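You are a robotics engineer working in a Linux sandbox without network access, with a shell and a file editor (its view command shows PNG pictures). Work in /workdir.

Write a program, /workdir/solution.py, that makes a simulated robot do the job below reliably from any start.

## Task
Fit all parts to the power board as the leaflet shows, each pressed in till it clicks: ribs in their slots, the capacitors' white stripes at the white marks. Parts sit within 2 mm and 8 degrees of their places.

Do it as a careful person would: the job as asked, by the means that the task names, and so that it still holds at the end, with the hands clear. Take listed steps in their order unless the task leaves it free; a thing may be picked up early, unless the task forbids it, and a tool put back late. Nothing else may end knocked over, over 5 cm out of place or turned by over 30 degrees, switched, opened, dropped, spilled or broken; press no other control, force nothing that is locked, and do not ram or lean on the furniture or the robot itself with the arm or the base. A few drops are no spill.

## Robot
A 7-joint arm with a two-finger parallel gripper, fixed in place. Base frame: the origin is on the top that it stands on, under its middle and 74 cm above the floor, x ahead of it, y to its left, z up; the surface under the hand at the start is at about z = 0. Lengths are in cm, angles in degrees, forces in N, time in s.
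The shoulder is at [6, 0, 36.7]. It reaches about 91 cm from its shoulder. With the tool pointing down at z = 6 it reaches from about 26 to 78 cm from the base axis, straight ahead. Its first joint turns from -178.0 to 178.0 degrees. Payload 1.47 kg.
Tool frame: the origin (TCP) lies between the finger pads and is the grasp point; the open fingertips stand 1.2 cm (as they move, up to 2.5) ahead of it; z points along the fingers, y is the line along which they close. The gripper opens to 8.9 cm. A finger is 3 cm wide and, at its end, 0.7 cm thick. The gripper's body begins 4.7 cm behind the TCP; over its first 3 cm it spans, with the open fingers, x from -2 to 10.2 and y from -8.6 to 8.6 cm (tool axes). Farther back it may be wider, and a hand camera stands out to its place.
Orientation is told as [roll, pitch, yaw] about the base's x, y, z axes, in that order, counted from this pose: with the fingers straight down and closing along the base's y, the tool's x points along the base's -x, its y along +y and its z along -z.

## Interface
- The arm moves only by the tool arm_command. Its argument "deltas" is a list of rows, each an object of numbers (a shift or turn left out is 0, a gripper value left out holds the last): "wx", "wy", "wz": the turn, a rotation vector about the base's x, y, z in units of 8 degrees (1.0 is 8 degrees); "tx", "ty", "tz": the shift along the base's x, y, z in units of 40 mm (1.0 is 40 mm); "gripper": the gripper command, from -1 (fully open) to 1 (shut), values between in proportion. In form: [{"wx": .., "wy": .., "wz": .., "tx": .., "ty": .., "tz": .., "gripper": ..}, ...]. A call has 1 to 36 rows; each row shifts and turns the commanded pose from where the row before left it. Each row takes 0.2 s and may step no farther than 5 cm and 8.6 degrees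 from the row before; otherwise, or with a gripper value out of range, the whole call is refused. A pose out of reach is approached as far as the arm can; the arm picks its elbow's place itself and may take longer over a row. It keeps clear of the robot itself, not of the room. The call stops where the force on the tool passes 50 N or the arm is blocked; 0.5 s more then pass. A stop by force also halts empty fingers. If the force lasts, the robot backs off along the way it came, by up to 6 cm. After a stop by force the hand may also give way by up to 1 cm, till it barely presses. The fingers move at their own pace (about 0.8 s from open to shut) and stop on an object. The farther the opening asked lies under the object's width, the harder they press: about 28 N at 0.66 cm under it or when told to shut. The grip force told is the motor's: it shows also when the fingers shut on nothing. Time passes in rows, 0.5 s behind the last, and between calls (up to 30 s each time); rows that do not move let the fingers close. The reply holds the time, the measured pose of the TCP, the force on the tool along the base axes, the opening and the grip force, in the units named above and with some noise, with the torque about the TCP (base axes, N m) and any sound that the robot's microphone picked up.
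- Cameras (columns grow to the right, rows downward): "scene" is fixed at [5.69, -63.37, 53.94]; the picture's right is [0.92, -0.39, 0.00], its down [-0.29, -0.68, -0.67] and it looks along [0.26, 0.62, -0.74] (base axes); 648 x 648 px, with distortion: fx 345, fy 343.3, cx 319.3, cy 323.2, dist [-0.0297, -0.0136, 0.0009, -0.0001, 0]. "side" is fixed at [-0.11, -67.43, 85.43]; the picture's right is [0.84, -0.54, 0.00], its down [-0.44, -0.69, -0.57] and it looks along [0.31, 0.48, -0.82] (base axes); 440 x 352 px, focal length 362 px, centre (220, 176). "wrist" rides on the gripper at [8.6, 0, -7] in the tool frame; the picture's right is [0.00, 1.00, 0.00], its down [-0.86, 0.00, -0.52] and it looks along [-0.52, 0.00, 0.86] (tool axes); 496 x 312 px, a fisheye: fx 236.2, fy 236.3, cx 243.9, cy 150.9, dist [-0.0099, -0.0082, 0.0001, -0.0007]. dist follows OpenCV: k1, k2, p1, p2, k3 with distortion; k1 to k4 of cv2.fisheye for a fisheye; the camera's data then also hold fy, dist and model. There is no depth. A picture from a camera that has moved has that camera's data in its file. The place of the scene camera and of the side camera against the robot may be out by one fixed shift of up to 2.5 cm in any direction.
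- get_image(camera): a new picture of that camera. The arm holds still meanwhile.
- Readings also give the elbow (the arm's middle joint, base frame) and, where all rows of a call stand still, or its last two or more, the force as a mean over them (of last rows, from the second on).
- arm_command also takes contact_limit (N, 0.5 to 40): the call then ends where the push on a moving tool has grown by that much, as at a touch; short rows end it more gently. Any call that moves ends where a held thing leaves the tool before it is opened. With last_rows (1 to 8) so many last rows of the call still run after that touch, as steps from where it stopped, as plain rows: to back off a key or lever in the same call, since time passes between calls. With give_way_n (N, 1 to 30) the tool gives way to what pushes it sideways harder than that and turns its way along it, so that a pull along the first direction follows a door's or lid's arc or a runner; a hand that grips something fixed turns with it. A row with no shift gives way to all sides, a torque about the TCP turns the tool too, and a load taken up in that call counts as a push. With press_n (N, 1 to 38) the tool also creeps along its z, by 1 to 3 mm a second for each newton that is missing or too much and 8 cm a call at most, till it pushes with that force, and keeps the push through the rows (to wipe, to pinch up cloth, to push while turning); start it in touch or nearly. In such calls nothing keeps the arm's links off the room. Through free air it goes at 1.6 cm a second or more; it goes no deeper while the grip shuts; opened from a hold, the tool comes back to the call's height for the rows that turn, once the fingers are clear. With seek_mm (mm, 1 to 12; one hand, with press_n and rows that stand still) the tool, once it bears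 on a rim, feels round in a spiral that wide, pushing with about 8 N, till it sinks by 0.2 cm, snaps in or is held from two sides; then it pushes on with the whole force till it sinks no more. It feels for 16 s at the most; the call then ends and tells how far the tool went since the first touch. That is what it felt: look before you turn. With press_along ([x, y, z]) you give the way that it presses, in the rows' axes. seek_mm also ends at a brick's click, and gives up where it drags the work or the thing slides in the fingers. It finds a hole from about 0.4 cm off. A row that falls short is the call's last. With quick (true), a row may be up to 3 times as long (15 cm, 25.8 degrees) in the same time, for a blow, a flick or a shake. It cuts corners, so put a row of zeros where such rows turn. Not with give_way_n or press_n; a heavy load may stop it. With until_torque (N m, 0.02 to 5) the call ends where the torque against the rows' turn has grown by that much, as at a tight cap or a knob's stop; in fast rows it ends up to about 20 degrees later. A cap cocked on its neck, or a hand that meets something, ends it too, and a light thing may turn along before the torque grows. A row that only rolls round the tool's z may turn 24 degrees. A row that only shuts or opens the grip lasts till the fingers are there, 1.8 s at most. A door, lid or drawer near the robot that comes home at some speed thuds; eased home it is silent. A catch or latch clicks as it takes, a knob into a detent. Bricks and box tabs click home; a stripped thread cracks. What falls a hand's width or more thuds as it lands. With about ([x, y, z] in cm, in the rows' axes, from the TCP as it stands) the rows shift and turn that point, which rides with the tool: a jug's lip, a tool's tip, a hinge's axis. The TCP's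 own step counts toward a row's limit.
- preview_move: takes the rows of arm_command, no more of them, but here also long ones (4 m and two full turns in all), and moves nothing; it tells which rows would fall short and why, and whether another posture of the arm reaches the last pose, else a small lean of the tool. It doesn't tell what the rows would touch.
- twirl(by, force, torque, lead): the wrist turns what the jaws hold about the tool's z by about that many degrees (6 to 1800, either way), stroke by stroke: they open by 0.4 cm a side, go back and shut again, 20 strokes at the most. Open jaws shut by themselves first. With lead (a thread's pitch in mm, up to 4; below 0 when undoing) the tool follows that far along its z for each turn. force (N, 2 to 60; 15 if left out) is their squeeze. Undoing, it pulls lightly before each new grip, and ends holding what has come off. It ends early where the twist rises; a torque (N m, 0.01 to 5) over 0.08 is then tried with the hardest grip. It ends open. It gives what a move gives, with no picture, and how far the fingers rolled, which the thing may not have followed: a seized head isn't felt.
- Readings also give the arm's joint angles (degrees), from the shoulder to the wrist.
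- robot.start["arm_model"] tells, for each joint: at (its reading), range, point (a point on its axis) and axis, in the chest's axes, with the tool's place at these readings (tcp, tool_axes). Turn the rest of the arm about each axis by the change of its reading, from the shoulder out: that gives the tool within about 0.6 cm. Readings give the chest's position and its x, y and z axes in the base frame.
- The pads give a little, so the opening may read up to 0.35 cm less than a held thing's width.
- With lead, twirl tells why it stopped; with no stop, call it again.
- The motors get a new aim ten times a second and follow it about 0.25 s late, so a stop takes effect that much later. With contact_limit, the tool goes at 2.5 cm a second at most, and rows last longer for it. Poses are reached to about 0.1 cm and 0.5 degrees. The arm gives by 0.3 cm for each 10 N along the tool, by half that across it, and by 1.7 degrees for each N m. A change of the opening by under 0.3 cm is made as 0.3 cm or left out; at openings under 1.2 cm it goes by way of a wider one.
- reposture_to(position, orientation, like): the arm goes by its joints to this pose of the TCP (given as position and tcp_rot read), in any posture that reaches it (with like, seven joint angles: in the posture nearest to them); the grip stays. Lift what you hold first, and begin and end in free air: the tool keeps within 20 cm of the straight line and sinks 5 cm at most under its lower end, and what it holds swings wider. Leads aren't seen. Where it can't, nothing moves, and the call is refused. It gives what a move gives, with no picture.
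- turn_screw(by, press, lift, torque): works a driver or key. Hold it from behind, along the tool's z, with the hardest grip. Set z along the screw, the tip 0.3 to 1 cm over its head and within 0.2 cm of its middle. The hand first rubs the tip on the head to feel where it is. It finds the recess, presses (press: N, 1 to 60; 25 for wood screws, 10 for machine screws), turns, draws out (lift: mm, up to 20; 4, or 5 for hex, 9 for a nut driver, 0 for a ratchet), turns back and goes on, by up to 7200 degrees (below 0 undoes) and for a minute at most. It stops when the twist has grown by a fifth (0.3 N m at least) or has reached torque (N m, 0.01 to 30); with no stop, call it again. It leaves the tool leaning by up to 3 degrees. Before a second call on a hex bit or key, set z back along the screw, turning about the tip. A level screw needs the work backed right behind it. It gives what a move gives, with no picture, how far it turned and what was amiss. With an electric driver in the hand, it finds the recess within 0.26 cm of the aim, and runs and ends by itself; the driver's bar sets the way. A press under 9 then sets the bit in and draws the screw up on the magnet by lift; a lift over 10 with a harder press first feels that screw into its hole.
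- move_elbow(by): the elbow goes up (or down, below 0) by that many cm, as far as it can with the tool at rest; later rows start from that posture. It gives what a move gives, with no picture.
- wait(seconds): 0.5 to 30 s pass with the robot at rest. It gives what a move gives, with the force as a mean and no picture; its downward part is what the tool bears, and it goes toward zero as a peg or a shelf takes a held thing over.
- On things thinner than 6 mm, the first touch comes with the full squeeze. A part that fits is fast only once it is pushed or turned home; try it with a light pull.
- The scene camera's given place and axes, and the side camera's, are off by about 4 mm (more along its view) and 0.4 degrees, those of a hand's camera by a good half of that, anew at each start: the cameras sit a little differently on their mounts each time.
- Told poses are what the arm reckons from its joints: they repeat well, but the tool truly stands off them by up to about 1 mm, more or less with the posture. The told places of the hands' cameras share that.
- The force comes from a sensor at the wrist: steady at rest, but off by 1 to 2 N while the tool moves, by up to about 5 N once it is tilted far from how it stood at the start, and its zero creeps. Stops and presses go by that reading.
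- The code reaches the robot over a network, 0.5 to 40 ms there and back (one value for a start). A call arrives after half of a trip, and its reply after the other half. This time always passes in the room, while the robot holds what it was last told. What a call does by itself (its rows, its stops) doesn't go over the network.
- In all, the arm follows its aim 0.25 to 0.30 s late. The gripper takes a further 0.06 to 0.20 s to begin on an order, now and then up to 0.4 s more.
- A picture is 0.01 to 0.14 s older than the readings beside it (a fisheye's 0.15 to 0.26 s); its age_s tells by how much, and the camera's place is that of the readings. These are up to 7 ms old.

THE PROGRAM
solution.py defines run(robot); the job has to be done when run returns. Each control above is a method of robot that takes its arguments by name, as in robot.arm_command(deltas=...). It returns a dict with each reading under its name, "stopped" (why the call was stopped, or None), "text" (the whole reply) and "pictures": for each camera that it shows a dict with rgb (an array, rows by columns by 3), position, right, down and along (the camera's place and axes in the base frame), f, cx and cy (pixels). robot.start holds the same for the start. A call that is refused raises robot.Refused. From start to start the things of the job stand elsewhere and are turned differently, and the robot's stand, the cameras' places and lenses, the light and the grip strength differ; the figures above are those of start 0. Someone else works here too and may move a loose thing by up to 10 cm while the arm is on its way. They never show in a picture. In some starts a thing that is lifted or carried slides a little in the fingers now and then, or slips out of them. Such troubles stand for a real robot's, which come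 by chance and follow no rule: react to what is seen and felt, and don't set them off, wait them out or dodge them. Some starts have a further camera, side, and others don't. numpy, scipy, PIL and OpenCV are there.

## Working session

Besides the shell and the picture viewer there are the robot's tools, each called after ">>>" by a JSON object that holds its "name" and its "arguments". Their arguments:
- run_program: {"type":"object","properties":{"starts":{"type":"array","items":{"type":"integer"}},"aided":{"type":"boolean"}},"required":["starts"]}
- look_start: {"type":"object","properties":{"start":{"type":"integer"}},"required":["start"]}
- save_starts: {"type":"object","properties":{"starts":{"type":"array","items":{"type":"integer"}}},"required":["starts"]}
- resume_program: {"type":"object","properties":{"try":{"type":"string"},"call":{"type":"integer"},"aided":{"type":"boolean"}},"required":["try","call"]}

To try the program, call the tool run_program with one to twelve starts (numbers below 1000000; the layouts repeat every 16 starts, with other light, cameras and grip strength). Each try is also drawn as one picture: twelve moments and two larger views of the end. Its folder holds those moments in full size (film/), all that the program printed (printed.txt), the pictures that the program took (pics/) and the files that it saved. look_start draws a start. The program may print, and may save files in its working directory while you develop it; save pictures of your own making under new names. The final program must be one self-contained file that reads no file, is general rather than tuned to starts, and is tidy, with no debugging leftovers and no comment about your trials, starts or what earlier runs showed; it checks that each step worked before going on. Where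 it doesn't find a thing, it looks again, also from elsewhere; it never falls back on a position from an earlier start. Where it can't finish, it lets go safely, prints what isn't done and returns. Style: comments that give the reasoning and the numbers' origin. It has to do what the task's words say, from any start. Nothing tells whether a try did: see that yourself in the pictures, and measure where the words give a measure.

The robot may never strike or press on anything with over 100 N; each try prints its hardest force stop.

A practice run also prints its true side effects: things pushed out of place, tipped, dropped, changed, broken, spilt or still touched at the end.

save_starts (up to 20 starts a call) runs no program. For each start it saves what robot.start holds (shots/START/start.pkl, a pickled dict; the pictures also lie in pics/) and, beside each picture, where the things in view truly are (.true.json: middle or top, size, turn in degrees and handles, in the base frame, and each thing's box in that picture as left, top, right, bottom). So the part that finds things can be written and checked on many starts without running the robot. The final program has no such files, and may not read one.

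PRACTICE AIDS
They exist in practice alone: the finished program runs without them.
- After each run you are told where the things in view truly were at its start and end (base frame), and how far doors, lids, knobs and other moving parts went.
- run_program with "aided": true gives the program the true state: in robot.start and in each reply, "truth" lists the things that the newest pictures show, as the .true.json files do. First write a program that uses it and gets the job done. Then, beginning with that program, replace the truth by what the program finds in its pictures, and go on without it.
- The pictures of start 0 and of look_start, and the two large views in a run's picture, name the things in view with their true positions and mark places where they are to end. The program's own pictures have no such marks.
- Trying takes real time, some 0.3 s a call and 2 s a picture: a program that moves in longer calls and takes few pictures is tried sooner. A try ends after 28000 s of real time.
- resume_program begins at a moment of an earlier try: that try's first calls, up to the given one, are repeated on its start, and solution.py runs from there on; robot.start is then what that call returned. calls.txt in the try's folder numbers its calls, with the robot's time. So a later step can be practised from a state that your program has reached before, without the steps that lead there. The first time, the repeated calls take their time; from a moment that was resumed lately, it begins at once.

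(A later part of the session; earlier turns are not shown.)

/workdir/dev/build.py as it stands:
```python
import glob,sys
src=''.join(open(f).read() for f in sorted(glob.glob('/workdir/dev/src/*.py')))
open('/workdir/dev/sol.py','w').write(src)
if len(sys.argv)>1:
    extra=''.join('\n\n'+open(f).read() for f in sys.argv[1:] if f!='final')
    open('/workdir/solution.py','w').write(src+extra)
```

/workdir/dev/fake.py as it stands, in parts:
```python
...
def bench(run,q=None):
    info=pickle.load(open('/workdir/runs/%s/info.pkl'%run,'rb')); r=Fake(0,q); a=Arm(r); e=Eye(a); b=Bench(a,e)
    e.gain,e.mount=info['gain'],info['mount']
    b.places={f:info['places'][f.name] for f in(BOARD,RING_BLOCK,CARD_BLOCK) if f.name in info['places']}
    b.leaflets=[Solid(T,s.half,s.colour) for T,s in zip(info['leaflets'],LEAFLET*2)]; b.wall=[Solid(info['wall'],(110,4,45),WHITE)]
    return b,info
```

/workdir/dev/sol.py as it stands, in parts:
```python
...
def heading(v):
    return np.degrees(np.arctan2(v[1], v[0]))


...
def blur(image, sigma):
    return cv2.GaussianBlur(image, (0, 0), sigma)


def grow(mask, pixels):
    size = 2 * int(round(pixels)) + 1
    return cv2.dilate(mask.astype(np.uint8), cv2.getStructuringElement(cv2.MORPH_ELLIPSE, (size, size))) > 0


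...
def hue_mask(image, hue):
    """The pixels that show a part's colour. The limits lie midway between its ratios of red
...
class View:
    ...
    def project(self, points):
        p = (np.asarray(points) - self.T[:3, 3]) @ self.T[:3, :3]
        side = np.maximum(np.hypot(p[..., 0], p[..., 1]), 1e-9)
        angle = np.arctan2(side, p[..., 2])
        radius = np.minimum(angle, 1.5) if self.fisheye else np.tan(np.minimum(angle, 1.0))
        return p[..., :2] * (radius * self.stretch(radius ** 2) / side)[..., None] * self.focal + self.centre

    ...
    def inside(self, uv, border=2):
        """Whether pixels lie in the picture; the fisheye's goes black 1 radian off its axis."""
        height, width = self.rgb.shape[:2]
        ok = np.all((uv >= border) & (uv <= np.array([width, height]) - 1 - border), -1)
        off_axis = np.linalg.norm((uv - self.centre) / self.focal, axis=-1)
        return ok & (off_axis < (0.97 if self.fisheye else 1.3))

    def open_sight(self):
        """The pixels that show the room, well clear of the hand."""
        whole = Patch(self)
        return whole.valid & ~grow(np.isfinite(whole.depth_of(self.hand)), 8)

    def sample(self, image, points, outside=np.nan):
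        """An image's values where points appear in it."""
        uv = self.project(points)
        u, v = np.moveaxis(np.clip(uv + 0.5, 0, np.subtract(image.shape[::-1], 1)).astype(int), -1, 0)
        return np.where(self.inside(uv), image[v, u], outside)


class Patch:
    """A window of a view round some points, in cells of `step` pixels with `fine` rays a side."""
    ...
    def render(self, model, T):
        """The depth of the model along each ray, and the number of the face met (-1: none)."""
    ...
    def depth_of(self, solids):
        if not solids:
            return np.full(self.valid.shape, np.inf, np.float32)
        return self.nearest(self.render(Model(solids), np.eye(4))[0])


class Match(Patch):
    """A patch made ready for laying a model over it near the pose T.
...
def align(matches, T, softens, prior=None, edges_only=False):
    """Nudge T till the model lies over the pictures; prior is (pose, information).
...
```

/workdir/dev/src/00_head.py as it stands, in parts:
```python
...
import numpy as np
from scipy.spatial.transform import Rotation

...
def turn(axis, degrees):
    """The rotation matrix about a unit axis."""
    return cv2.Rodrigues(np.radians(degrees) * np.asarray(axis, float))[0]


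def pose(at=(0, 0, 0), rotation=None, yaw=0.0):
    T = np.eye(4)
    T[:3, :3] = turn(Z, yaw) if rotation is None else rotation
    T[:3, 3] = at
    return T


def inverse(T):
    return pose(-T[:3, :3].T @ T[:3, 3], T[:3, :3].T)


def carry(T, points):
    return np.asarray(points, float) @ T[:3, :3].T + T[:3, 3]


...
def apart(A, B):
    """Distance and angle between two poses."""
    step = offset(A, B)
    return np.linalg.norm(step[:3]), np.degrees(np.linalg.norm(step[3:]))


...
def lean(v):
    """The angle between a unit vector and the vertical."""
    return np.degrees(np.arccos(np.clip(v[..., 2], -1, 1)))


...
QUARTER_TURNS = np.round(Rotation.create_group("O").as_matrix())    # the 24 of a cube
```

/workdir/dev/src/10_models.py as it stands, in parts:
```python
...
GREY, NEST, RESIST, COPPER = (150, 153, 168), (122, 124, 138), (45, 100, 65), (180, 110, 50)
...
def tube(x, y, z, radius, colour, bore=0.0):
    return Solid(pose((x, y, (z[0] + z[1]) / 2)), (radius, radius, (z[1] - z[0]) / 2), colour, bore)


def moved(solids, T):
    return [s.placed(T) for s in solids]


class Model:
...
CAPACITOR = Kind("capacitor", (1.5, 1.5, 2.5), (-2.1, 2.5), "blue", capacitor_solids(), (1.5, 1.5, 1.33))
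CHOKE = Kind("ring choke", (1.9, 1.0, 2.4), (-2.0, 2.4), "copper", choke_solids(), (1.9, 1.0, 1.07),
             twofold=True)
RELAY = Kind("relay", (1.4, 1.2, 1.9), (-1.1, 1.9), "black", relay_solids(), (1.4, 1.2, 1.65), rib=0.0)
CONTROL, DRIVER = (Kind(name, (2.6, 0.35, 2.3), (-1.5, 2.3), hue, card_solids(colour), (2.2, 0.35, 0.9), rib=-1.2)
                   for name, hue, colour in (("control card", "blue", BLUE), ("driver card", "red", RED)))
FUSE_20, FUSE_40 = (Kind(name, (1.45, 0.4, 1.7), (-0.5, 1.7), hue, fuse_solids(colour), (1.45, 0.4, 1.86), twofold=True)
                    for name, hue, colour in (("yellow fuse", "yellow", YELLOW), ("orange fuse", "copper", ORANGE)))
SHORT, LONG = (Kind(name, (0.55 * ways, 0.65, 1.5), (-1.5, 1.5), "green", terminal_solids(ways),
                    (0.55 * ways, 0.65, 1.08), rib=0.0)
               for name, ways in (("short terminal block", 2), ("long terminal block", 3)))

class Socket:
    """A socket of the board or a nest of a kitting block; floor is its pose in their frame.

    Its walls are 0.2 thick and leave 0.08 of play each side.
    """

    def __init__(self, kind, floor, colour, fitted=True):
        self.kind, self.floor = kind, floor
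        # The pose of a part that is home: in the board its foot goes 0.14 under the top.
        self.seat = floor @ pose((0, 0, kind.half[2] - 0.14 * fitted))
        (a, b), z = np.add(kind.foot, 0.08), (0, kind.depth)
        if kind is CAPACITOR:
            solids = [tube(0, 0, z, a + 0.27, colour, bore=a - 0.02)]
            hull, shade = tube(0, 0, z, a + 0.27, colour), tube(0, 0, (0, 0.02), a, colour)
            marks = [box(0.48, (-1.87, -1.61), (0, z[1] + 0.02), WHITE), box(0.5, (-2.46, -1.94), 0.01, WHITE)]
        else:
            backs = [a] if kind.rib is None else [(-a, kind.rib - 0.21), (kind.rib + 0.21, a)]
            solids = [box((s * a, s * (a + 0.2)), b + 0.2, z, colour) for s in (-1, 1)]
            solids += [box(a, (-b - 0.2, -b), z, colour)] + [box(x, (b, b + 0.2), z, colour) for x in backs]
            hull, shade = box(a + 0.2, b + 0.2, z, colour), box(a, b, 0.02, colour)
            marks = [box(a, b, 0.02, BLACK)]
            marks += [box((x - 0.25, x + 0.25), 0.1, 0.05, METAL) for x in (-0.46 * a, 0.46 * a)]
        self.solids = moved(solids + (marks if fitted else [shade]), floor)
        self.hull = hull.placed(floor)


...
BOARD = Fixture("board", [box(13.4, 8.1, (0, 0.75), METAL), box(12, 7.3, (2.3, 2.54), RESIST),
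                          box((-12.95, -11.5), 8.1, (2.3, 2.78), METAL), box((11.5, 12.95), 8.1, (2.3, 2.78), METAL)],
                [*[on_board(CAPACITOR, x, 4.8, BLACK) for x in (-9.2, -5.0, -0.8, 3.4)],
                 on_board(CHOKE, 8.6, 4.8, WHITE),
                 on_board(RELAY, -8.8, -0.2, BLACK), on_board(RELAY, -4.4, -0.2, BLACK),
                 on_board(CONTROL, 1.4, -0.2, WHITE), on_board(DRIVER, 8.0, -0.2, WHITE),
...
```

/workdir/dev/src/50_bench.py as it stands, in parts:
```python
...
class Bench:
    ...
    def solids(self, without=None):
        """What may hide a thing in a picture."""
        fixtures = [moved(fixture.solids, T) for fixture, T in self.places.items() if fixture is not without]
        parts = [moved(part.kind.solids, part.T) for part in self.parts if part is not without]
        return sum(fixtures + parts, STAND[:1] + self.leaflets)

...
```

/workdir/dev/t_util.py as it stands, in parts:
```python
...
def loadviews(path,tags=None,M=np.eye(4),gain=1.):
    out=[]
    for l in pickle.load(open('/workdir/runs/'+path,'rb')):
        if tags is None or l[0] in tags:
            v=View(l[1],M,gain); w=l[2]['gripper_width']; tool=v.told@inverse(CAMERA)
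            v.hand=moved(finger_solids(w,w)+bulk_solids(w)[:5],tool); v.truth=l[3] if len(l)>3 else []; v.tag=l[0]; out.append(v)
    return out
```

>>> {"name": "run_program", "arguments": {"starts": [1,6,9,3], "aided": true}}

```text
start 1: the program ran to its end; ended at 169 s after 123 calls; force stops 0; side effects: none; picture: runs/012_start1/film.png
truly, at the start (base frame, cm): capacitor middle [54.4, -17.1, 1.5], turned -5.0 degrees; capacitor middle [48.6, 0.7, 1.5], turned -70.0 degrees; capacitor middle [42.7, -18.3, 1.5], turned 123.0 degrees; capacitor middle [46.9, 5.3, 1.5], turned 160.0 degrees; ring choke middle [30.1, 5.1, 1.4], turned -157.0 degrees; relay middle [23.6, -5.3, 1.3], turned -45.0 degrees; relay middle [56.5, -6.0, 1.3], turned 100.0 degrees; control card middle [12.1, -47.9, 3.2], turned -112.0 degrees; driver card middle [14.6, -42.0, 3.2], turned -112.0 degrees; orange fuse middle [10.5, -40.3, 2.6], turned -112.0 degrees; orange fuse middle [4.3, -44.7, 2.6], turned -112.0 degrees; yellow fuse middle [8.0, -46.2, 2.6], turned -112.0 degrees; orange fuse middle [6.8, -38.8, 2.6], turned -112.0 degrees; short terminal block middle [10.9, -15.2, 0.8], turned 11.0 degrees; long terminal block middle [27.6, -34.6, 1.1], turned -131.0 degrees; kitting block middle [38.8, -2.1, 1.3], turned -136.0 degrees
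truly, at the end (base frame, cm): capacitor middle [54.4, -17.1, 1.5], turned -5.0 degrees; capacitor middle [48.6, 0.7, 1.5], turned -70.0 degrees; capacitor middle [42.7, -18.3, 1.5], turned 123.0 degrees; capacitor middle [46.9, 5.3, 1.5], turned 160.0 degrees; ring choke middle [30.1, 5.1, 1.4], turned -157.0 degrees; relay middle [23.6, -5.3, 1.3], turned -45.0 degrees; relay middle [56.5, -6.0, 1.3], turned 100.0 degrees; control card middle [12.1, -47.9, 3.2], turned -112.0 degrees; driver card middle [14.6, -42.0, 3.2], turned -112.0 degrees; orange fuse middle [10.5, -40.3, 2.6], turned -112.0 degrees; orange fuse middle [4.3, -44.7, 2.6], turned -112.0 degrees; yellow fuse middle [8.0, -46.2, 2.6], turned -112.0 degrees; orange fuse middle [6.8, -38.8, 2.6], turned -112.0 degrees; short terminal block middle [10.9, -15.2, 0.8], turned 11.0 degrees; long terminal block middle [27.6, -34.6, 1.1], turned -131.0 degrees; kitting block middle [7.3, -42.4, 1.4], turned -112.0 degrees
survey 51.0 58 [1.5655609  1.54218812 1.52009946] [-0.37  0.17 -0.4 ] rot [-0.2  0.1  0.2] ['[ 24.75 -23.49  -0.  ] rot [ 0.000e+00 -1.000e-01 -1.351e+02]', '[38.99 -2.05 -0.  ] rot [   0.     0.  -136.1]', '[  7.48 -42.96  -0.  ] rot [   0.     0.  -112.1]']
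capac [(17, 37, -38), (17, 37, 82), (17, 38, -157)] 13
relay [(17, 37, 102), (17, 37, -18), (17, 38, -137)] 10
capac [(17, 37, 41), (17, 51, 141), (17, 21, -36)] 16
ring  [(28, 37, 20), (17, 37, -98), (17, 37, 142)] 11
capac [(17, 37, -98), (17, 37, 21), (17, 37, 142)] 12
relay [(17, 7, 131), (17, 51, -18), (17, 51, 61)] 13
short [(17, 51, -58), (28, 51, -138), (22, 51, 1)] 11
long  [(17, 37, -157), (17, 37, 82), (17, 21, -17)] 18
contr [(17, 37, -38), (17, 37, -157), (17, 37, 82)] 14
real 135

start 6: the program ran to its end; ended at 164 s after 122 calls; force stops 0; side effects: none; picture: runs/012_start6/film.png
truly, at the start (base frame, cm): capacitor middle [71.7, -44.4, 1.5], turned 17.0 degrees; capacitor middle [66.1, -50.9, 1.5], turned -19.0 degrees; capacitor middle [53.4, -45.5, 1.5], turned -71.0 degrees; capacitor middle [76.5, -32.4, 1.5], turned -45.0 degrees; ring choke middle [54.4, -22.7, 1.5], turned -147.0 degrees; relay middle [65.9, -21.7, 1.6], turned 12.0 degrees; relay middle [44.5, -20.7, 1.3], turned -83.0 degrees; control card middle [10.8, -30.5, 3.2], turned -153.0 degrees; driver card middle [16.5, -27.7, 3.2], turned -153.0 degrees; orange fuse middle [14.5, -23.7, 2.6], turned -153.0 degrees; orange fuse middle [7.0, -23.0, 2.6], turned -153.0 degrees; yellow fuse middle [8.8, -26.6, 2.6], turned -153.0 degrees; orange fuse middle [12.7, -20.1, 2.6], turned -153.0 degrees; short terminal block middle [17.1, -31.3, 1.4], turned 79.0 degrees; long terminal block middle [4.2, -56.7, 0.8], turned -5.0 degrees; copper winding middle [-6.5, -31.3, 0.7], turned -180.0 degrees
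truly, at the end (base frame, cm): capacitor middle [71.7, -44.4, 1.5], turned 17.0 degrees; capacitor middle [66.1, -50.9, 1.5], turned -19.0 degrees; capacitor middle [53.4, -45.5, 1.5], turned -71.0 degrees; capacitor middle [76.5, -32.4, 1.5], turned -45.0 degrees; ring choke middle [54.4, -22.7, 1.5], turned -147.0 degrees; relay middle [65.9, -21.7, 1.6], turned 12.0 degrees; relay middle [44.5, -20.7, 1.3], turned -83.0 degrees; control card middle [10.8, -30.5, 3.2], turned -153.0 degrees; driver card middle [16.5, -27.7, 3.2], turned -153.0 degrees; orange fuse middle [14.5, -23.7, 2.6], turned -153.0 degrees; orange fuse middle [7.0, -23.0, 2.6], turned -153.0 degrees; yellow fuse middle [8.8, -26.6, 2.6], turned -153.0 degrees; orange fuse middle [12.7, -20.1, 2.6], turned -153.0 degrees; short terminal block middle [17.1, -31.3, 1.4], turned 79.0 degrees; long terminal block middle [4.2, -56.7, 0.8], turned -5.0 degrees; taped winding middle [-10.5, -39.3, 0.6], turned -180.0 degrees
survey 42.3 49 [1.12037267 1.01288865 0.92038461] [-0.12  0.23 -0.17] rot [0.  0.  0.2] ['[ 35.96 -34.01  -0.  ] rot [ 1.000e-01 -1.000e-01 -1.799e+02]', '[ 59.71 -32.8   -0.  ] rot [   0.     0.  -179.4]', '[ 10.49 -23.45  -0.  ] rot [   0.    0. -153.]']
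capac [(17, 7, -36), (17, 51, -179), (22, 51, 100)] 16
capac [(22, 37, 121), (17, 6, -16), (22, 51, -179)] 12
capac [(17, 7, -77), (22, 51, 100), (28, 51, 140)] 13
relay [(17, 37, 101), (17, 37, -39), (17, 51, -139)] 10
ring  [(17, 37, -119), (17, 37, 20), (17, 51, 120)] 8
capac [(17, 37, 60), (22, 21, -119), (22, 51, 160)] 12
relay [(17, 37, -119), (17, 37, 20), (17, 51, 120)] 10
short [(17, 37, -39), (17, 37, -159), (22, 37, 80)] 10
contr [(17, 37, -99), (17, 37, 41), (17, 51, 160)] 14
long  [(17, 37, 141), (17, 21, -39), (17, 36, 40)] 18
real 132

start 9: the program ran to its end; ended at 150 s after 117 calls; force stops 0; side effects: none; picture: runs/012_start9/film.png
truly, at the start (base frame, cm): capacitor middle [32.1, 66.6, 1.5], turned 57.0 degrees; capacitor middle [39.0, 54.8, 3.4], turned -145.0 degrees; capacitor middle [35.0, 46.2, 1.5], turned -90.0 degrees; capacitor middle [25.4, 69.7, 1.5], turned -100.0 degrees; ring choke middle [22.3, 28.9, 0.9], turned 89.0 degrees; relay middle [12.8, 57.0, 1.3], turned -53.0 degrees; relay middle [19.4, 39.2, 1.3], turned -68.0 degrees; control card middle [37.6, 4.7, 3.2], turned -97.0 degrees; driver card middle [38.4, 11.0, 3.2], turned -97.0 degrees; orange fuse middle [34.0, 11.6, 2.6], turned -97.0 degrees; orange fuse middle [29.2, 5.7, 2.6], turned -97.0 degrees; yellow fuse middle [33.2, 5.2, 2.6], turned -97.0 degrees; orange fuse middle [30.0, 12.1, 2.6], turned -97.0 degrees; short terminal block middle [22.5, 19.5, 0.8], turned -173.0 degrees; long terminal block middle [41.2, -5.6, 0.8], turned -28.0 degrees; kitting block middle [32.8, 54.8, 1.3], turned -90.0 degrees
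truly, at the end (base frame, cm): capacitor middle [32.1, 66.6, 1.5], turned 57.0 degrees; capacitor middle [39.0, 54.8, 3.4], turned -145.0 degrees; capacitor middle [35.0, 46.2, 1.5], turned -90.0 degrees; capacitor middle [25.4, 69.7, 1.5], turned -100.0 degrees; ring choke middle [22.3, 28.9, 0.9], turned 89.0 degrees; relay middle [12.8, 57.0, 1.3], turned -53.0 degrees; relay middle [19.4, 39.2, 1.3], turned -68.0 degrees; control card middle [37.6, 4.7, 3.2], turned -97.0 degrees; driver card middle [38.4, 11.0, 3.2], turned -97.0 degrees; orange fuse middle [34.0, 11.6, 2.6], turned -97.0 degrees; orange fuse middle [29.2, 5.7, 2.6], turned -97.0 degrees; yellow fuse middle [33.2, 5.2, 2.6], turned -97.0 degrees; orange fuse middle [30.0, 12.1, 2.6], turned -97.0 degrees; short terminal block middle [22.5, 19.5, 0.8], turned -173.0 degrees; long terminal block middle [41.2, -5.6, 0.8], turned -28.0 degrees; taped winding middle [39.3, -15.5, 0.6], turned -90.0 degrees
survey 37.9 42 [1.07812554 1.07700585 1.06655558] [0.19 0.31 0.41] rot [-0.1 -0.1  0.3] ['[34.12 31.07 -0.  ] rot [  0.1  -0.1 -90.5]', '[32.74 55.2   0.  ] rot [  0.    0.  -90.1]', '[32.11  8.98  0.  ] rot [  0.    0.  -97.1]']
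capac [(16, 36, 178), (16, 36, -40), (16, 20, 58)] 14
capac [(16, 36, -40), (16, 37, 178), (16, 21, 78)] 12
relay [(16, 37, 39), (16, 36, 178), (16, 51, -60)] 12
capac [(16, 36, -40), (16, 36, 98), (16, 51, -161)] 10
capac [(16, 36, 178), (16, 37, 39), (16, 51, -60)] 8
relay [(16, 36, 0), (16, 36, 138), (16, 51, -120)] 9
ring  [(16, 37, 78), (16, 36, -40), (16, 36, -161)] 9
short [(16, 36, 138), (16, 51, 39), (16, 36, -60)] 14
contr [(16, 36, 0), (16, 37, 138), (16, 51, -121)] 13
long  [(16, 36, -20), (16, 37, 98), (16, 36, -141)] 12
real 123

start 3: the program ran to its end; ended at 154 s after 114 calls; force stops 0; side effects: none; picture: runs/012_start3/film.png
truly, at the start (base frame, cm): capacitor middle [30.6, 76.3, 1.5], turned 61.0 degrees; capacitor middle [50.3, 67.6, 1.5], turned -11.0 degrees; capacitor middle [39.7, 62.9, 1.5], turned 93.0 degrees; capacitor middle [19.5, 65.7, 3.4], turned -94.0 degrees; ring choke middle [44.8, 51.5, 0.9], turned -22.0 degrees; relay middle [22.0, 57.6, 3.0], turned 40.0 degrees; relay middle [24.3, 47.6, 1.6], turned 153.0 degrees; control card middle [32.0, 13.7, 3.2], turned -90.0 degrees; driver card middle [32.0, 20.1, 3.2], turned -90.0 degrees; orange fuse middle [27.6, 20.1, 2.6], turned -90.0 degrees; orange fuse middle [23.6, 13.7, 2.6], turned -90.0 degrees; yellow fuse middle [27.6, 13.7, 2.6], turned -90.0 degrees; orange fuse middle [23.6, 20.1, 2.6], turned -90.0 degrees; short terminal block middle [18.3, 29.2, 0.8], turned -63.0 degrees; long terminal block middle [21.3, 37.6, 0.8], turned -114.0 degrees; kitting block middle [25.5, 16.9, 1.4], turned -90.0 degrees
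truly, at the end (base frame, cm): capacitor middle [30.6, 76.3, 1.5], turned 61.0 degrees; capacitor middle [50.3, 67.6, 1.5], turned -11.0 degrees; capacitor middle [39.7, 62.9, 1.5], turned 93.0 degrees; capacitor middle [19.5, 65.7, 3.4], turned -94.0 degrees; ring choke middle [44.8, 51.5, 0.9], turned -22.0 degrees; relay middle [22.0, 57.6, 3.0], turned 40.0 degrees; relay middle [24.3, 47.6, 1.6], turned 153.0 degrees; control card middle [32.0, 13.7, 3.2], turned -90.0 degrees; driver card middle [32.0, 20.1, 3.2], turned -90.0 degrees; orange fuse middle [27.6, 20.1, 2.6], turned -90.0 degrees; orange fuse middle [23.6, 13.7, 2.6], turned -90.0 degrees; yellow fuse middle [27.6, 13.7, 2.6], turned -90.0 degrees; orange fuse middle [23.6, 20.1, 2.6], turned -90.0 degrees; short terminal block middle [18.3, 29.2, 0.8], turned -63.0 degrees; long terminal block middle [18.3, 45.8, 0.8], turned -106.0 degrees; kitting block middle [25.5, 16.9, 1.4], turned -90.0 degrees
survey 37.8 42 [1.07275488 1.1472878  1.2580814 ] [0.04 0.34 0.23] rot [-0.1  0.1 -0.1] ['[34.13 41.03 -0.  ] rot [  0.2   0.1 -90. ]', '[21.19 62.35  0.  ] rot [  0.    0.  -63.7]', '[25.46 17.28  0.  ] rot [  0.   0. -90.]']
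capac [(16, 6, 76), (21, 51, -140), (27, 51, -59)] 15
capac [(21, 7, 39), (21, 51, -160), (27, 51, -120)] 11
capac [(16, 36, -160), (16, 36, 0), (16, 37, 99)] 13
capac [(16, 36, 159), (16, 36, -40), (16, 50, -100)] 11
relay [(16, 36, -60), (16, 36, 79), (16, 50, 179)] 10
ring  [(16, 36, 159), (16, 20, 0), (21, 51, -100)] 10
relay [(16, 36, -60), (16, 37, 79), (16, 50, 179)] 9
long  [(16, 36, 119), (16, 36, -19), (16, 50, -120)] 9
short [(16, 37, 59), (16, 36, -160), (16, 36, -60)] 13
contr [(16, 36, 19), (16, 36, 159), (16, 50, -80)] 15
real 121
```

```bash
cd /workdir/dev; sed -i 's/^from scipy.spatial.transform import Rotation/from scipy import ndimage\nfrom scipy.spatial.transform import Rotation/' src/00_head.py
python3 - <<'E'
s=open('src/10_models.py').read()
s=s.replace('''

class Socket:''','''KINDS = (CAPACITOR, CHOKE, RELAY, CONTROL, DRIVER, FUSE_20, FUSE_40, SHORT, LONG)
HUES = sorted({kind.hue for kind in KINDS})


class Socket:''',1)
open('src/10_models.py','w').write(s)
E
cat > src/45_parts.py <<'E'


# --------------------------------------------------------------------- finding parts

class Blob:
    """Something of a part's colour that hasn't been made out; foreign once that has failed."""

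    def __init__(self, hue, place, strength):
        self.hue, self.place, self.strength, self.foreign = hue, place, strength, False
        self.solid = tube(*place[:2], (0, max(place[2] + 2, 3)), 2.4, GREY)


def sightings(views, known, unreadable, centre, radius):
    """Blobs, strongest first: where the views agree on a colour that no known solid explains.

    unreadable(hue) gives the solids before which that colour means nothing.
    """
    cell, model = 0.4 if radius < 20 else 0.6, Model(known)
    span = np.arange(-radius, radius, cell)
    points = centre * [1, 1, 0] + np.stack(np.meshgrid(span, span, np.arange(0.4, 6.8, cell), indexing="ij"), -1)
    votes, counts = np.zeros((2, len(HUES)) + points.shape[:3], np.float32)
    for view in views:
        whole, image = Patch(view), blur(view.image, 0.7)
        depth, faces = whole.render(model, np.eye(4))
        pixel = view.sample(np.arange(depth.size).reshape(depth.shape), points, 0)
        seen = view.open_sight().ravel()[pixel] & (np.linalg.norm(points - whole.origin, axis=-1) < depth.ravel()[pixel])
        per_cm = view.focal[0] / max(whole.origin[2], 12)
        for n, hue in enumerate(HUES):
            explained = hue_mask(model.colours, hue)[faces] & (faces >= 0) | np.isfinite(whole.depth_of(unreadable(hue)))
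            explained = grow(explained, 1 + 0.25 * per_cm)
            coloured = hue_mask(image, hue) & ~explained
            coloured = ~grow(~grow(coloured, 0.5 * per_cm), 0.5 * per_cm)       # over ribs, lids and sheen
            telling = seen & ~explained.ravel()[pixel]
            votes[n] += telling & coloured.ravel()[pixel]
            counts[n] += telling
    blobs = []
    for hue, share in zip(HUES, votes / (counts + 0.4)):
        filled = ndimage.gaussian_filter(share ** 3, 0.7 / cell, mode="constant")
        peaks = (filled == ndimage.maximum_filter(filled, int(3 / cell))) & (filled > 0.04)
        blobs += [Blob(hue, place, strength) for place, strength in zip(points[peaks], filled[peaks])]
    return sorted(blobs, key=lambda blob: -blob.strength)


def watching(views, model, T, others, cell, slack=0.3):
    """Matches for the views that show the pose T, in cells of about that size (cm)."""
    views = [view for view in views if view.inside(view.project(T[:3, 3]), 8)]
    steps = [max(1, round(cell * view.focal[0] / apart(view.T, T)[0])) for view in views]
    return [Match(view, model, T, others, step, 1 + (step > 1 or cell < 0.06), slack) for view, step in zip(views, steps)]


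def alike(kind, A, B):
    """Whether two poses come to the same. A lying capacitor may roll as it likes."""
    if kind is CAPACITOR and lean(A[:3, 2]) > 45:
        return A[:3, 2] @ B[:3, 2] > 0.85
    return min(apart(A, B @ pose(yaw=yaw))[1] for yaw in (0, 180)[:1 + kind.twofold]) < 30


BALL = Model([tube(0, 0, (-2.3, 2.3), 2.7, GREY)])       # holds any part, however it lies
RESTING = [turn(Z, yaw) @ face for yaw in range(0, 360, 30)
           for face in (turn(X, 0), turn(X, 90), turn(X, -90), turn(X, 180), turn(Y, 90), turn(Y, -90))]


def recognise(views, kinds, place, others):
    """The kind and fit that explain the views best near a place, and the lead (square cm of
    misfit) over the next reading. Each round keeps fewer guesses and looks more closely."""
    def improve(guesses, matches, softens):
        fits = []
        for kind, T in guesses:
            for match in matches:
                match.model = kind
            fits.append((kind, align(matches, T, softens)))
        distinct = []
        for kind, fit in sorted(fits, key=lambda f: f[1].left):
            if not any(kind is other and alike(kind, fit.T, kept.T) for other, kept in distinct):
                distinct.append((kind, fit))
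        return distinct

    def best(fits, count):
        return [(kind, fit.T) for kind, fit in fits[:count]]

    rough = watching(views, BALL, pose(place), others, 0.3)
    if not rough:
        return None
    guesses = [(kind, pose((*place[:2], max(place[2], np.abs(R[2]) @ kind.half)), R)) for kind in kinds for R in RESTING]
    fits = improve(best(improve(guesses, rough, (1, 0.5, 0)), 10), rough, (0.5,) * 3 + (0,) * 4)
    # The outline is right by now, but the part may be any way round within it.
    kind, T = best(fits, 1)[0]
    spins = [turn(Z, yaw) @ turn(X, flip) for yaw in range(0, 360, 20) for flip in (0, 180)]
    guesses = [(other, T @ pose(rotation=R)) for other in kinds if np.abs(other.half - kind.half).max() < 0.6
               for R in (spins if other is CAPACITOR else QUARTER_TURNS) if np.abs(np.abs(R[2]) @ other.half - kind.half[2]) < 0.7]
    close = watching(views, kind, T, others, 0.14, slack=0.6)
    fits = improve(best(improve(guesses + best(fits, 3), close, (0.5, 0)), 4), close, (0.5, 0, 0, 0, 0))
    (kind, fit), lead = fits[0], fits[1][1].left - fits[0][1].left if len(fits) > 1 else 9.0
    return kind, align(watching(views, kind, fit.T, others, 0.07), fit.T, (0.5, 0, 0, 0)), lead
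E
python3 build.py; cat > t12.py <<'E'
from fake import *
def load(run):
    b,info=bench(run); V=loadviews(run+'/log.pkl',M=info['mount'],gain=info['gain']); return b,info,V
def unread(b): return lambda hue: b.leaflets+(moved(BOARD.frame,b.places[BOARD]) if hue=='black' else [])
RUNS=['010_start12','012_start1','012_start6','012_start9','012_start3']
if __name__=='__main__':
  for run in RUNS:
    b,info,V=load(run); t=time.time()
    B=sightings([V[n] for n in info['over']],b.solids(),unread(b),b.places[BOARD][:3,3],55); print(run,'%.1fs'%(time.time()-t))
    used=set(); o=[]
    for tr in info['truth']:
        k=[k for k in KINDS if k.name==tr['name']]
        if not k: continue
        c=[x for x in B if x.hue==k[0].hue and np.linalg.norm((x.place-tr['centre'])[:2])<2.5]; used|=set(c)
        o.append('%s:%s'%(tr['name'][:3],'/'.join('%.2f@%.1f'%(x.strength,np.linalg.norm(x.place-tr['centre'])) for x in c) or 'MISSED'))
    print('  ',' '.join(o)); print('   other',' '.join('%s%.2f(%d,%d)'%(x.hue[:3],x.strength,*carry(inverse(b.places[BOARD]),x.place)[:2]) for x in B if x not in used))
E
python3 t12.py
```

```text
010_start12 1.9s
   cap:0.55@1.0 cap:0.57@0.6 cap:0.51@0.3 cap:0.24@1.3 rin:0.52@1.6 rel:0.37@0.6 rel:0.31@3.6/0.22@1.2 con:0.15@1.1 dri:0.22@1.8 ora:0.25@0.8 ora:0.30@1.6 yel:0.27@1.5 ora:0.29@1.5 sho:0.37@0.5 lon:0.30@0.6
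   other bla0.45(47,-11) cop0.39(41,-3) bla0.38(38,-9) yel0.36(45,5) red0.31(49,-3) bla0.18(40,-2) bla0.16(42,-2) bla0.13(-13,2) bla0.10(48,-4) bla0.09(45,5) bla0.09(48,-1) bla0.09(-14,-20) bla0.09(53,-3) bla0.09(-11,-19) bla0.09(49,-2) bla0.08(48,-5) bla0.08(43,4) bla0.08(17,-2) bla0.08(-24,-17) cop0.07(51,-2) bla0.07(18,-1) bla0.06(49,22) bla0.06(-7,22) bla0.05(47,20) bla0.05(-14,13) bla0.05(-12,-16)
012_start1 1.3s
   cap:0.55@0.6 cap:0.35@1.1 cap:0.68@0.8 cap:0.34@1.7 rin:0.50@1.1 rel:0.39@0.8 rel:0.24@0.6/0.17@3.9 con:0.07@2.9/0.07@2.0 dri:0.16@2.4 ora:0.28@2.0 ora:0.30@2.0 yel:0.26@1.4 ora:0.21@0.3 sho:0.37@0.5 lon:0.50@0.6
   other bla0.39(-23,-15) yel0.39(44,5) yel0.39(44,4) cop0.35(43,-2) red0.29(51,-3) bla0.25(50,-9) bla0.22(-22,-42) bla0.22(-22,-45) bla0.22(-21,-47) bla0.20(40,-9) blu0.20(-19,15) bla0.19(39,-8) cop0.18(50,-2) bla0.10(-25,-50) bla0.10(45,4) bla0.09(41,-2) bla0.09(22,6) bla0.09(48,-4) bla0.08(51,-1) bla0.08(-17,-54) bla0.07(50,-4) bla0.07(21,5) bla0.07(53,-4) bla0.07(46,-2) bla0.06(23,2) bla0.05(28,1) bla0.05(28,3) bla0.05(23,0) bla0.05(29,1)
012_start6 0.8s
   cap:0.64@1.1 cap:0.53@0.8 cap:0.58@1.1 cap:0.57@0.5 rin:0.51@2.1 rel:0.49@0.4 rel:MISSED con:0.12@1.6 dri:0.17@1.1 ora:0.09@1.6 ora:0.22@1.4 yel:0.04@0.9 ora:0.26@0.8 sho:0.50@0.3 lon:0.42@0.3
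   other cop0.49(41,-3) yel0.47(44,4) bla0.43(48,-11) red0.42(50,-3) bla0.29(-19,-10) bla0.27(-18,-9) bla0.17(38,-9) bla0.14(50,-4) bla0.11(52,-2) bla0.08(50,-5) bla0.07(48,-2) bla0.05(21,-9) bla0.05(29,-9) bla0.05(20,15) bla0.04(23,-12)
012_start9 1.2s
   cap:0.54@1.4 cap:0.20@1.5 cap:0.52@1.0 cap:0.60@0.1 rin:0.55@0.9 rel:0.43@0.8 rel:0.35@0.3 con:0.05@1.1/0.05@1.5 dri:0.22@0.5 ora:0.08@1.1 ora:0.30@1.5 yel:0.11@1.0 ora:0.31@0.8 sho:0.35@0.9 lon:0.45@0.9
   other yel0.34(44,5) yel0.31(47,6) bla0.30(41,-9) bla0.28(51,21) bla0.27(19,23) bla0.24(21,18) cop0.24(43,-3) cop0.23(40,-1) bla0.22(21,18) cop0.22(40,0) blu0.20(-26,-54) red0.20(49,-1) blu0.19(-32,-54) bla0.16(-5,-48) red0.16(47,0) bla0.15(19,5) blu0.13(-12,-49) bla0.13(-5,-44) bla0.13(11,-4) bla0.11(18,0) bla0.11(41,-2) bla0.09(27,1) bla0.08(50,-1) bla0.08(52,-1) bla0.08(24,0) bla0.08(1,-12) bla0.07(26,-4) bla0.07(2,-11) bla0.06(47,0) bla0.05(45,4) bla0.05(18,-3) bla0.05(20,-3) bla0.05(0,-10) bla0.05(-14,-50) bla0.04(2,-11) bla0.04(48,-2)
012_start3 0.8s
   cap:0.53@2.1 cap:0.59@0.7 cap:0.64@2.1 cap:0.31@0.9 rin:0.53@0.8 rel:0.25@0.6 rel:0.54@0.3 con:0.12@1.4/0.04@2.7 dri:0.20@1.3 ora:0.15@1.1 ora:0.28@0.8 yel:0.10@1.0 ora:0.28@0.3 sho:0.23@0.5 lon:0.40@0.9
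   other cop0.39(41,-2) bla0.39(48,-11) bla0.30(51,-10) bla0.26(38,-10) red0.26(52,-4) red0.26(51,-3) cop0.26(49,-2) yel0.24(47,5) yel0.23(44,4) yel0.23(44,5) bla0.22(-13,-52) bla0.20(42,-2) bla0.17(-12,10) bla0.16(48,13) bla0.15(41,-1) bla0.15(50,13) bla0.13(19,-22) bla0.13(20,-51) bla0.13(21,-53) bla0.12(22,35) bla0.11(20,-48) bla0.11(21,17) bla0.10(19,24) bla0.10(19,-41) bla0.09(20,23) bla0.08(20,17) bla0.08(20,-5) bla0.08(50,-3) bla0.08(51,-1) blu0.07(-30,-54) bla0.07(26,-9) bla0.07(-7,10) bla0.07(46,7) bla0.07(45,7) bla0.06(46,4) bla0.06(49,0) bla0.06(51,-5) bla0.06(45,7) bla0.06(20,-9) bla0.06(26,-5) bla0.06(-53,8) blu0.06(-5,-53) bla0.05(18,-46) bla0.05(18,-2) bla0.05(-47,-24) bla0.04(-49,6) bla0.04(0,-53) bla0.04(18,-26) bla0.04(-48,8) bla0.04(12,-42) bla0.04(48,-4) bla0.04(-49,8) bla0.04(29,-54) bla0.04(-9,10)
```

```bash
cd /workdir/dev; cat > t13.py <<'E'
from t12 import *
def truthT(tr,k):
    T=pose(tr['centre'],turn(Z,tr['yaw'])@turn(X,tr['tilt'])); return T@pose((0,-.1*(k.rib is not None),0))
def unrd(b): return unread(b)
if __name__=='__main__':
  for run in (sys.argv[1:] or RUNS):
    b,info,V=load(run); print(run); res=[]
    for tag in dict.fromkeys(v.tag for v in V if v.tag!='survey'):
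        vs=[v for v in V if v.tag==tag]; c=np.array(tag)
        if len(vs)<2: continue
        TR=[t for t in vs[-1].truth+info['truth'] if np.linalg.norm(np.array(t['centre'])-c)<(9 if any('card' in t['name'] and np.allclose(t['centre'],c) for t in info['truth']) else 5.5)]
        TR=list({tuple(t['centre']):t for t in TR}.values())
        B=sightings(vs,b.solids(),unread(b),c,11)
        for tr in TR:
            k=[k for k in KINDS if k.name==tr['name']]
            if not k: continue
            k=k[0]; x=[x for x in B if x.hue==k.hue and np.linalg.norm((x.place-tr['centre'])[:2])<2.5]
            if not x: print('  MISSED',tr['name']); continue
            t=time.time(); kind,fit,lead=recognise(vs,[q for q in KINDS if q.hue==k.hue],x[0].place,b.solids()); T=truthT(tr,k)
            tilt=lean(fit.T[:3,2]); ya=(heading(fit.T[:3,0])-tr['yaw']+180)%360-180
            print('  %-6s %s seed %.2f@%.1f err %s tilt %3.0f/%3d yaw %4.0f share %.2f lead %.1f %.1fs'%(k.name[:6],'ok ' if kind is k else kind.name[:3].upper(),x[0].strength,np.linalg.norm(x[0].place-tr['centre']),np.round(fit.T[:3,3]-T[:3,3],2),tilt,tr['tilt'],ya,fit.share,lead,time.time()-t))
            res.append((tag,kind.name,fit.T,tr))
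    pickle.dump(res,open('rec_%s.pkl'%run,'wb'))
E
python3 t13.py 010_start12 012_start1 > a.txt & python3 t13.py 012_start6 012_start9 > b.txt; wait; cat a.txt b.txt
```

```text
010_start12
  capaci ok  seed 0.34@0.9 err [-0.09  0.07  0.14] tilt   2/  0 yaw    2 share 0.29 lead 3.2 6.1s
  capaci ok  seed 0.57@0.6 err [-0.14 -0.16  0.04] tilt  87/ 90 yaw   46 share 0.26 lead 0.7 4.9s
  capaci CON seed 0.61@0.4 err [ 0.78 -0.14  0.37] tilt  90/105 yaw -139 share 0.58 lead 0.4 5.5s
  capaci ok  seed 0.53@0.8 err [0.04 0.06 0.01] tilt  92/ 90 yaw  -94 share 0.56 lead 1.8 4.5s
  relay  ok  seed 0.61@0.6 err [-0.    0.02  0.14] tilt  94/ 94 yaw   -1 share 0.31 lead 4.6 4.5s
  relay  ok  seed 0.63@0.7 err [-0.04  0.03  0.11] tilt  89/ 90 yaw   -0 share 0.14 lead 3.2 2.3s
  short  ok  seed 0.46@0.3 err [-0.35  0.33  0.14] tilt  85/ 62 yaw   95 share 0.46 lead 0.1 5.3s
  contro ok  seed 0.55@0.8 err [-0.07  0.01  0.1 ] tilt   1/  0 yaw   -0 share 0.16 lead 1.5 4.0s
  driver ok  seed 0.56@0.8 err [-0.06 -0.04  0.13] tilt   0/  0 yaw   -0 share 0.19 lead 1.4 2.1s
  orange RIN seed 0.33@1.4 err [ 0.38 -0.41  2.4 ] tilt   2/  2 yaw  -65 share 0.93 lead 1.7 2.9s
  orange ok  seed 0.28@1.0 err [-0.07 -0.13  0.09] tilt   6/  2 yaw    0 share 0.44 lead 0.2 2.6s
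  yellow ok  seed 0.29@1.0 err [-0.99 -0.12  0.33] tilt  90/  2 yaw   88 share 0.50 lead 0.2 1.6s
  long t ok  seed 0.55@0.5 err [ 0.1  -0.04  1.16] tilt   1/ 90 yaw -134 share 0.45 lead 0.1 4.0s
012_start1
  capaci CON seed 0.31@1.5 err [-2.78 -1.43 -0.91] tilt  91/ 90 yaw  -78 share 0.90 lead 0.4 3.0s
  capaci ok  seed 0.46@1.1 err [ 0.63 -1.58  1.08] tilt  89/ 90 yaw  170 share 0.68 lead 0.4 4.2s
  relay  ok  seed 0.60@0.4 err [-0.1  -0.12  0.13] tilt  90/ 90 yaw   -1 share 0.18 lead 3.4 2.2s
  capaci ok  seed 0.62@0.6 err [-0.13 -0.03  0.12] tilt  89/ 90 yaw   91 share 0.39 lead 1.2 4.4s
  ring c ok  seed 0.53@0.7 err [-0.07 -0.06  0.12] tilt 104/104 yaw   -1 share 0.24 lead 10.3 3.7s
  capaci ok  seed 0.60@0.6 err [-0.07 -0.22  0.16] tilt  88/ 90 yaw  -30 share 0.50 lead 0.9 4.6s
  relay  ok  seed 0.55@0.7 err [ 0.02 -0.09  0.22] tilt  90/ 90 yaw    0 share 0.21 lead 1.0 2.7s
  short  ok  seed 0.37@0.3 err [-0.07 -0.07  0.04] tilt  90/ 90 yaw    1 share 0.19 lead 0.1 5.5s
  long t ok  seed 0.58@0.6 err [ 0.4  -0.6   0.94] tilt  90/ 77 yaw -111 share 0.62 lead 0.6 3.6s
  contro ok  seed 0.30@0.7 err [-0.04 -0.1   0.16] tilt   1/  0 yaw   -0 share 0.24 lead 1.3 3.9s
  driver ok  seed 0.36@1.0 err [-0.12 -0.03  0.17] tilt   0/  0 yaw   -0 share 0.23 lead 1.4 1.7s
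  orange RIN seed 0.29@1.4 err [ 0.03 -1.81  2.58] tilt 157/  2 yaw  -56 share 0.99 lead 2.2 4.0s
  orange ok  seed 0.31@1.0 err [-0.04 -0.03  0.09] tilt   1/  2 yaw   -2 share 0.49 lead 1.2 2.9s
  yellow ok  seed 0.28@1.0 err [-0.04 -0.08  1.31] tilt 177/  2 yaw   -1 share 0.51 lead 3.1 1.7s
012_start6
  capaci CON seed 0.58@0.6 err [-0.29 -0.35  0.39] tilt  88/ 90 yaw -170 share 0.75 lead 1.1 6.6s
  capaci ok  seed 0.61@0.6 err [-0.14  0.03 -0.01] tilt  88/ 90 yaw   82 share 0.36 lead 1.4 4.9s
  capaci ok  seed 0.61@0.6 err [-0.12  0.23  0.03] tilt  86/ 90 yaw -151 share 0.34 lead 0.1 4.3s
  relay  ok  seed 0.64@0.6 err [-0.14  0.08 -0.01] tilt  88/ 65 yaw   -1 share 0.38 lead 0.6 2.1s
  ring c ok  seed 0.57@0.9 err [-0.01  0.11  0.15] tilt 109/109 yaw   -0 share 0.25 lead 6.7 4.6s
  capaci CON seed 0.56@0.9 err [-0.16  0.52  0.36] tilt  94/ 90 yaw   89 share 0.62 lead 0.6 7.0s
  relay  ok  seed 0.63@0.7 err [-0.03  0.03  0.13] tilt  89/ 90 yaw   -0 share 0.13 lead 2.2 2.0s
  driver ok  seed 0.34@1.1 err [-0.06  0.05  0.15] tilt   0/  0 yaw    0 share 0.21 lead 0.9 2.1s
  short  ok  seed 0.39@0.3 err [-0.09  0.05  0.43] tilt  86/103 yaw -177 share 0.41 lead 0.0 3.3s
  contro ok  seed 0.28@1.0 err [-0.1  -0.08  0.14] tilt   1/  0 yaw    0 share 0.22 lead 1.2 3.0s
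  driver ok  seed 0.31@1.0 err [-0.13  0.01  0.15] tilt   1/  0 yaw   -0 share 0.28 lead 1.1 1.6s
  orange ok  seed 0.26@1.0 err [-0.11  0.01  0.07] tilt   3/  2 yaw    1 share 0.40 lead 0.6 2.5s
  orange ok  seed 0.27@1.4 err [-0.14 -0.14  1.43] tilt 175/  2 yaw  180 share 0.63 lead 0.9 3.3s
  yellow ok  seed 0.28@1.4 err [-0.13  0.01  0.15] tilt   3/  2 yaw -180 share 0.36 lead 1.0 1.4s
  short  ok  seed 0.14@0.3 err [-0.57  0.42 -0.43] tilt  83/103 yaw   77 share 0.82 lead 0.0 4.6s
  long t ok  seed 0.56@0.8 err [0.05 0.06 0.11] tilt  90/ 90 yaw   -0 share 0.13 lead 0.0 4.0s
012_start9
  capaci ok  seed 0.60@0.6 err [0.01 0.11 0.07] tilt  91/ 90 yaw -172 share 0.40 lead 0.5 4.0s
  capaci ok  seed 0.60@0.3 err [-0.09  0.02 -0.  ] tilt  89/ 90 yaw    5 share 0.36 lead 0.6 4.3s
  relay  ok  seed 0.58@0.4 err [-0.03  0.09  0.1 ] tilt  90/ 90 yaw   -2 share 0.19 lead 3.1 2.2s
  capaci ok  seed 0.45@0.9 err [-0.02  0.07  0.12] tilt   0/  0 yaw   -3 share 0.31 lead 4.9 6.0s
  capaci ok  seed 0.39@1.1 err [ 0.25 -0.94  0.63] tilt  87/ 90 yaw  177 share 0.80 lead 0.6 5.9s
  relay  ok  seed 0.62@0.4 err [-0.01  0.07  0.09] tilt  89/ 90 yaw   -1 share 0.17 lead 3.3 2.5s
  ring c ok  seed 0.56@0.9 err [-0.01  0.09  0.05] tilt  94/ 93 yaw  179 share 0.31 lead 9.2 4.7s
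  short  ok  seed 0.43@0.5 err [0.04 0.22 0.04] tilt  90/ 90 yaw   -1 share 0.14 lead 0.1 4.2s
  contro ok  seed 0.48@0.8 err [0.09 0.07 0.1 ] tilt   1/  0 yaw   -0 share 0.27 lead 1.6 4.8s
  driver ok  seed 0.44@1.1 err [0.03 0.24 0.1 ] tilt   2/  0 yaw   -0 share 0.29 lead 1.8 2.2s
  orange RIN seed 0.39@1.0 err [-0.82 -0.16  1.47] tilt  87/  2 yaw    8 share 0.77 lead 1.1 3.0s
  orange ok  seed 0.30@1.1 err [0.07 0.16 1.25] tilt 177/  2 yaw   -0 share 0.55 lead 2.8 3.9s
  yellow ok  seed 0.32@1.1 err [0.09 0.21 1.23] tilt 180/  2 yaw    1 share 0.54 lead 2.8 4.0s
  long t ok  seed 0.54@0.5 err [ 0.08  0.1  -0.05] tilt  90/ 90 yaw   -1 share 0.13 lead 0.0 6.5s
```

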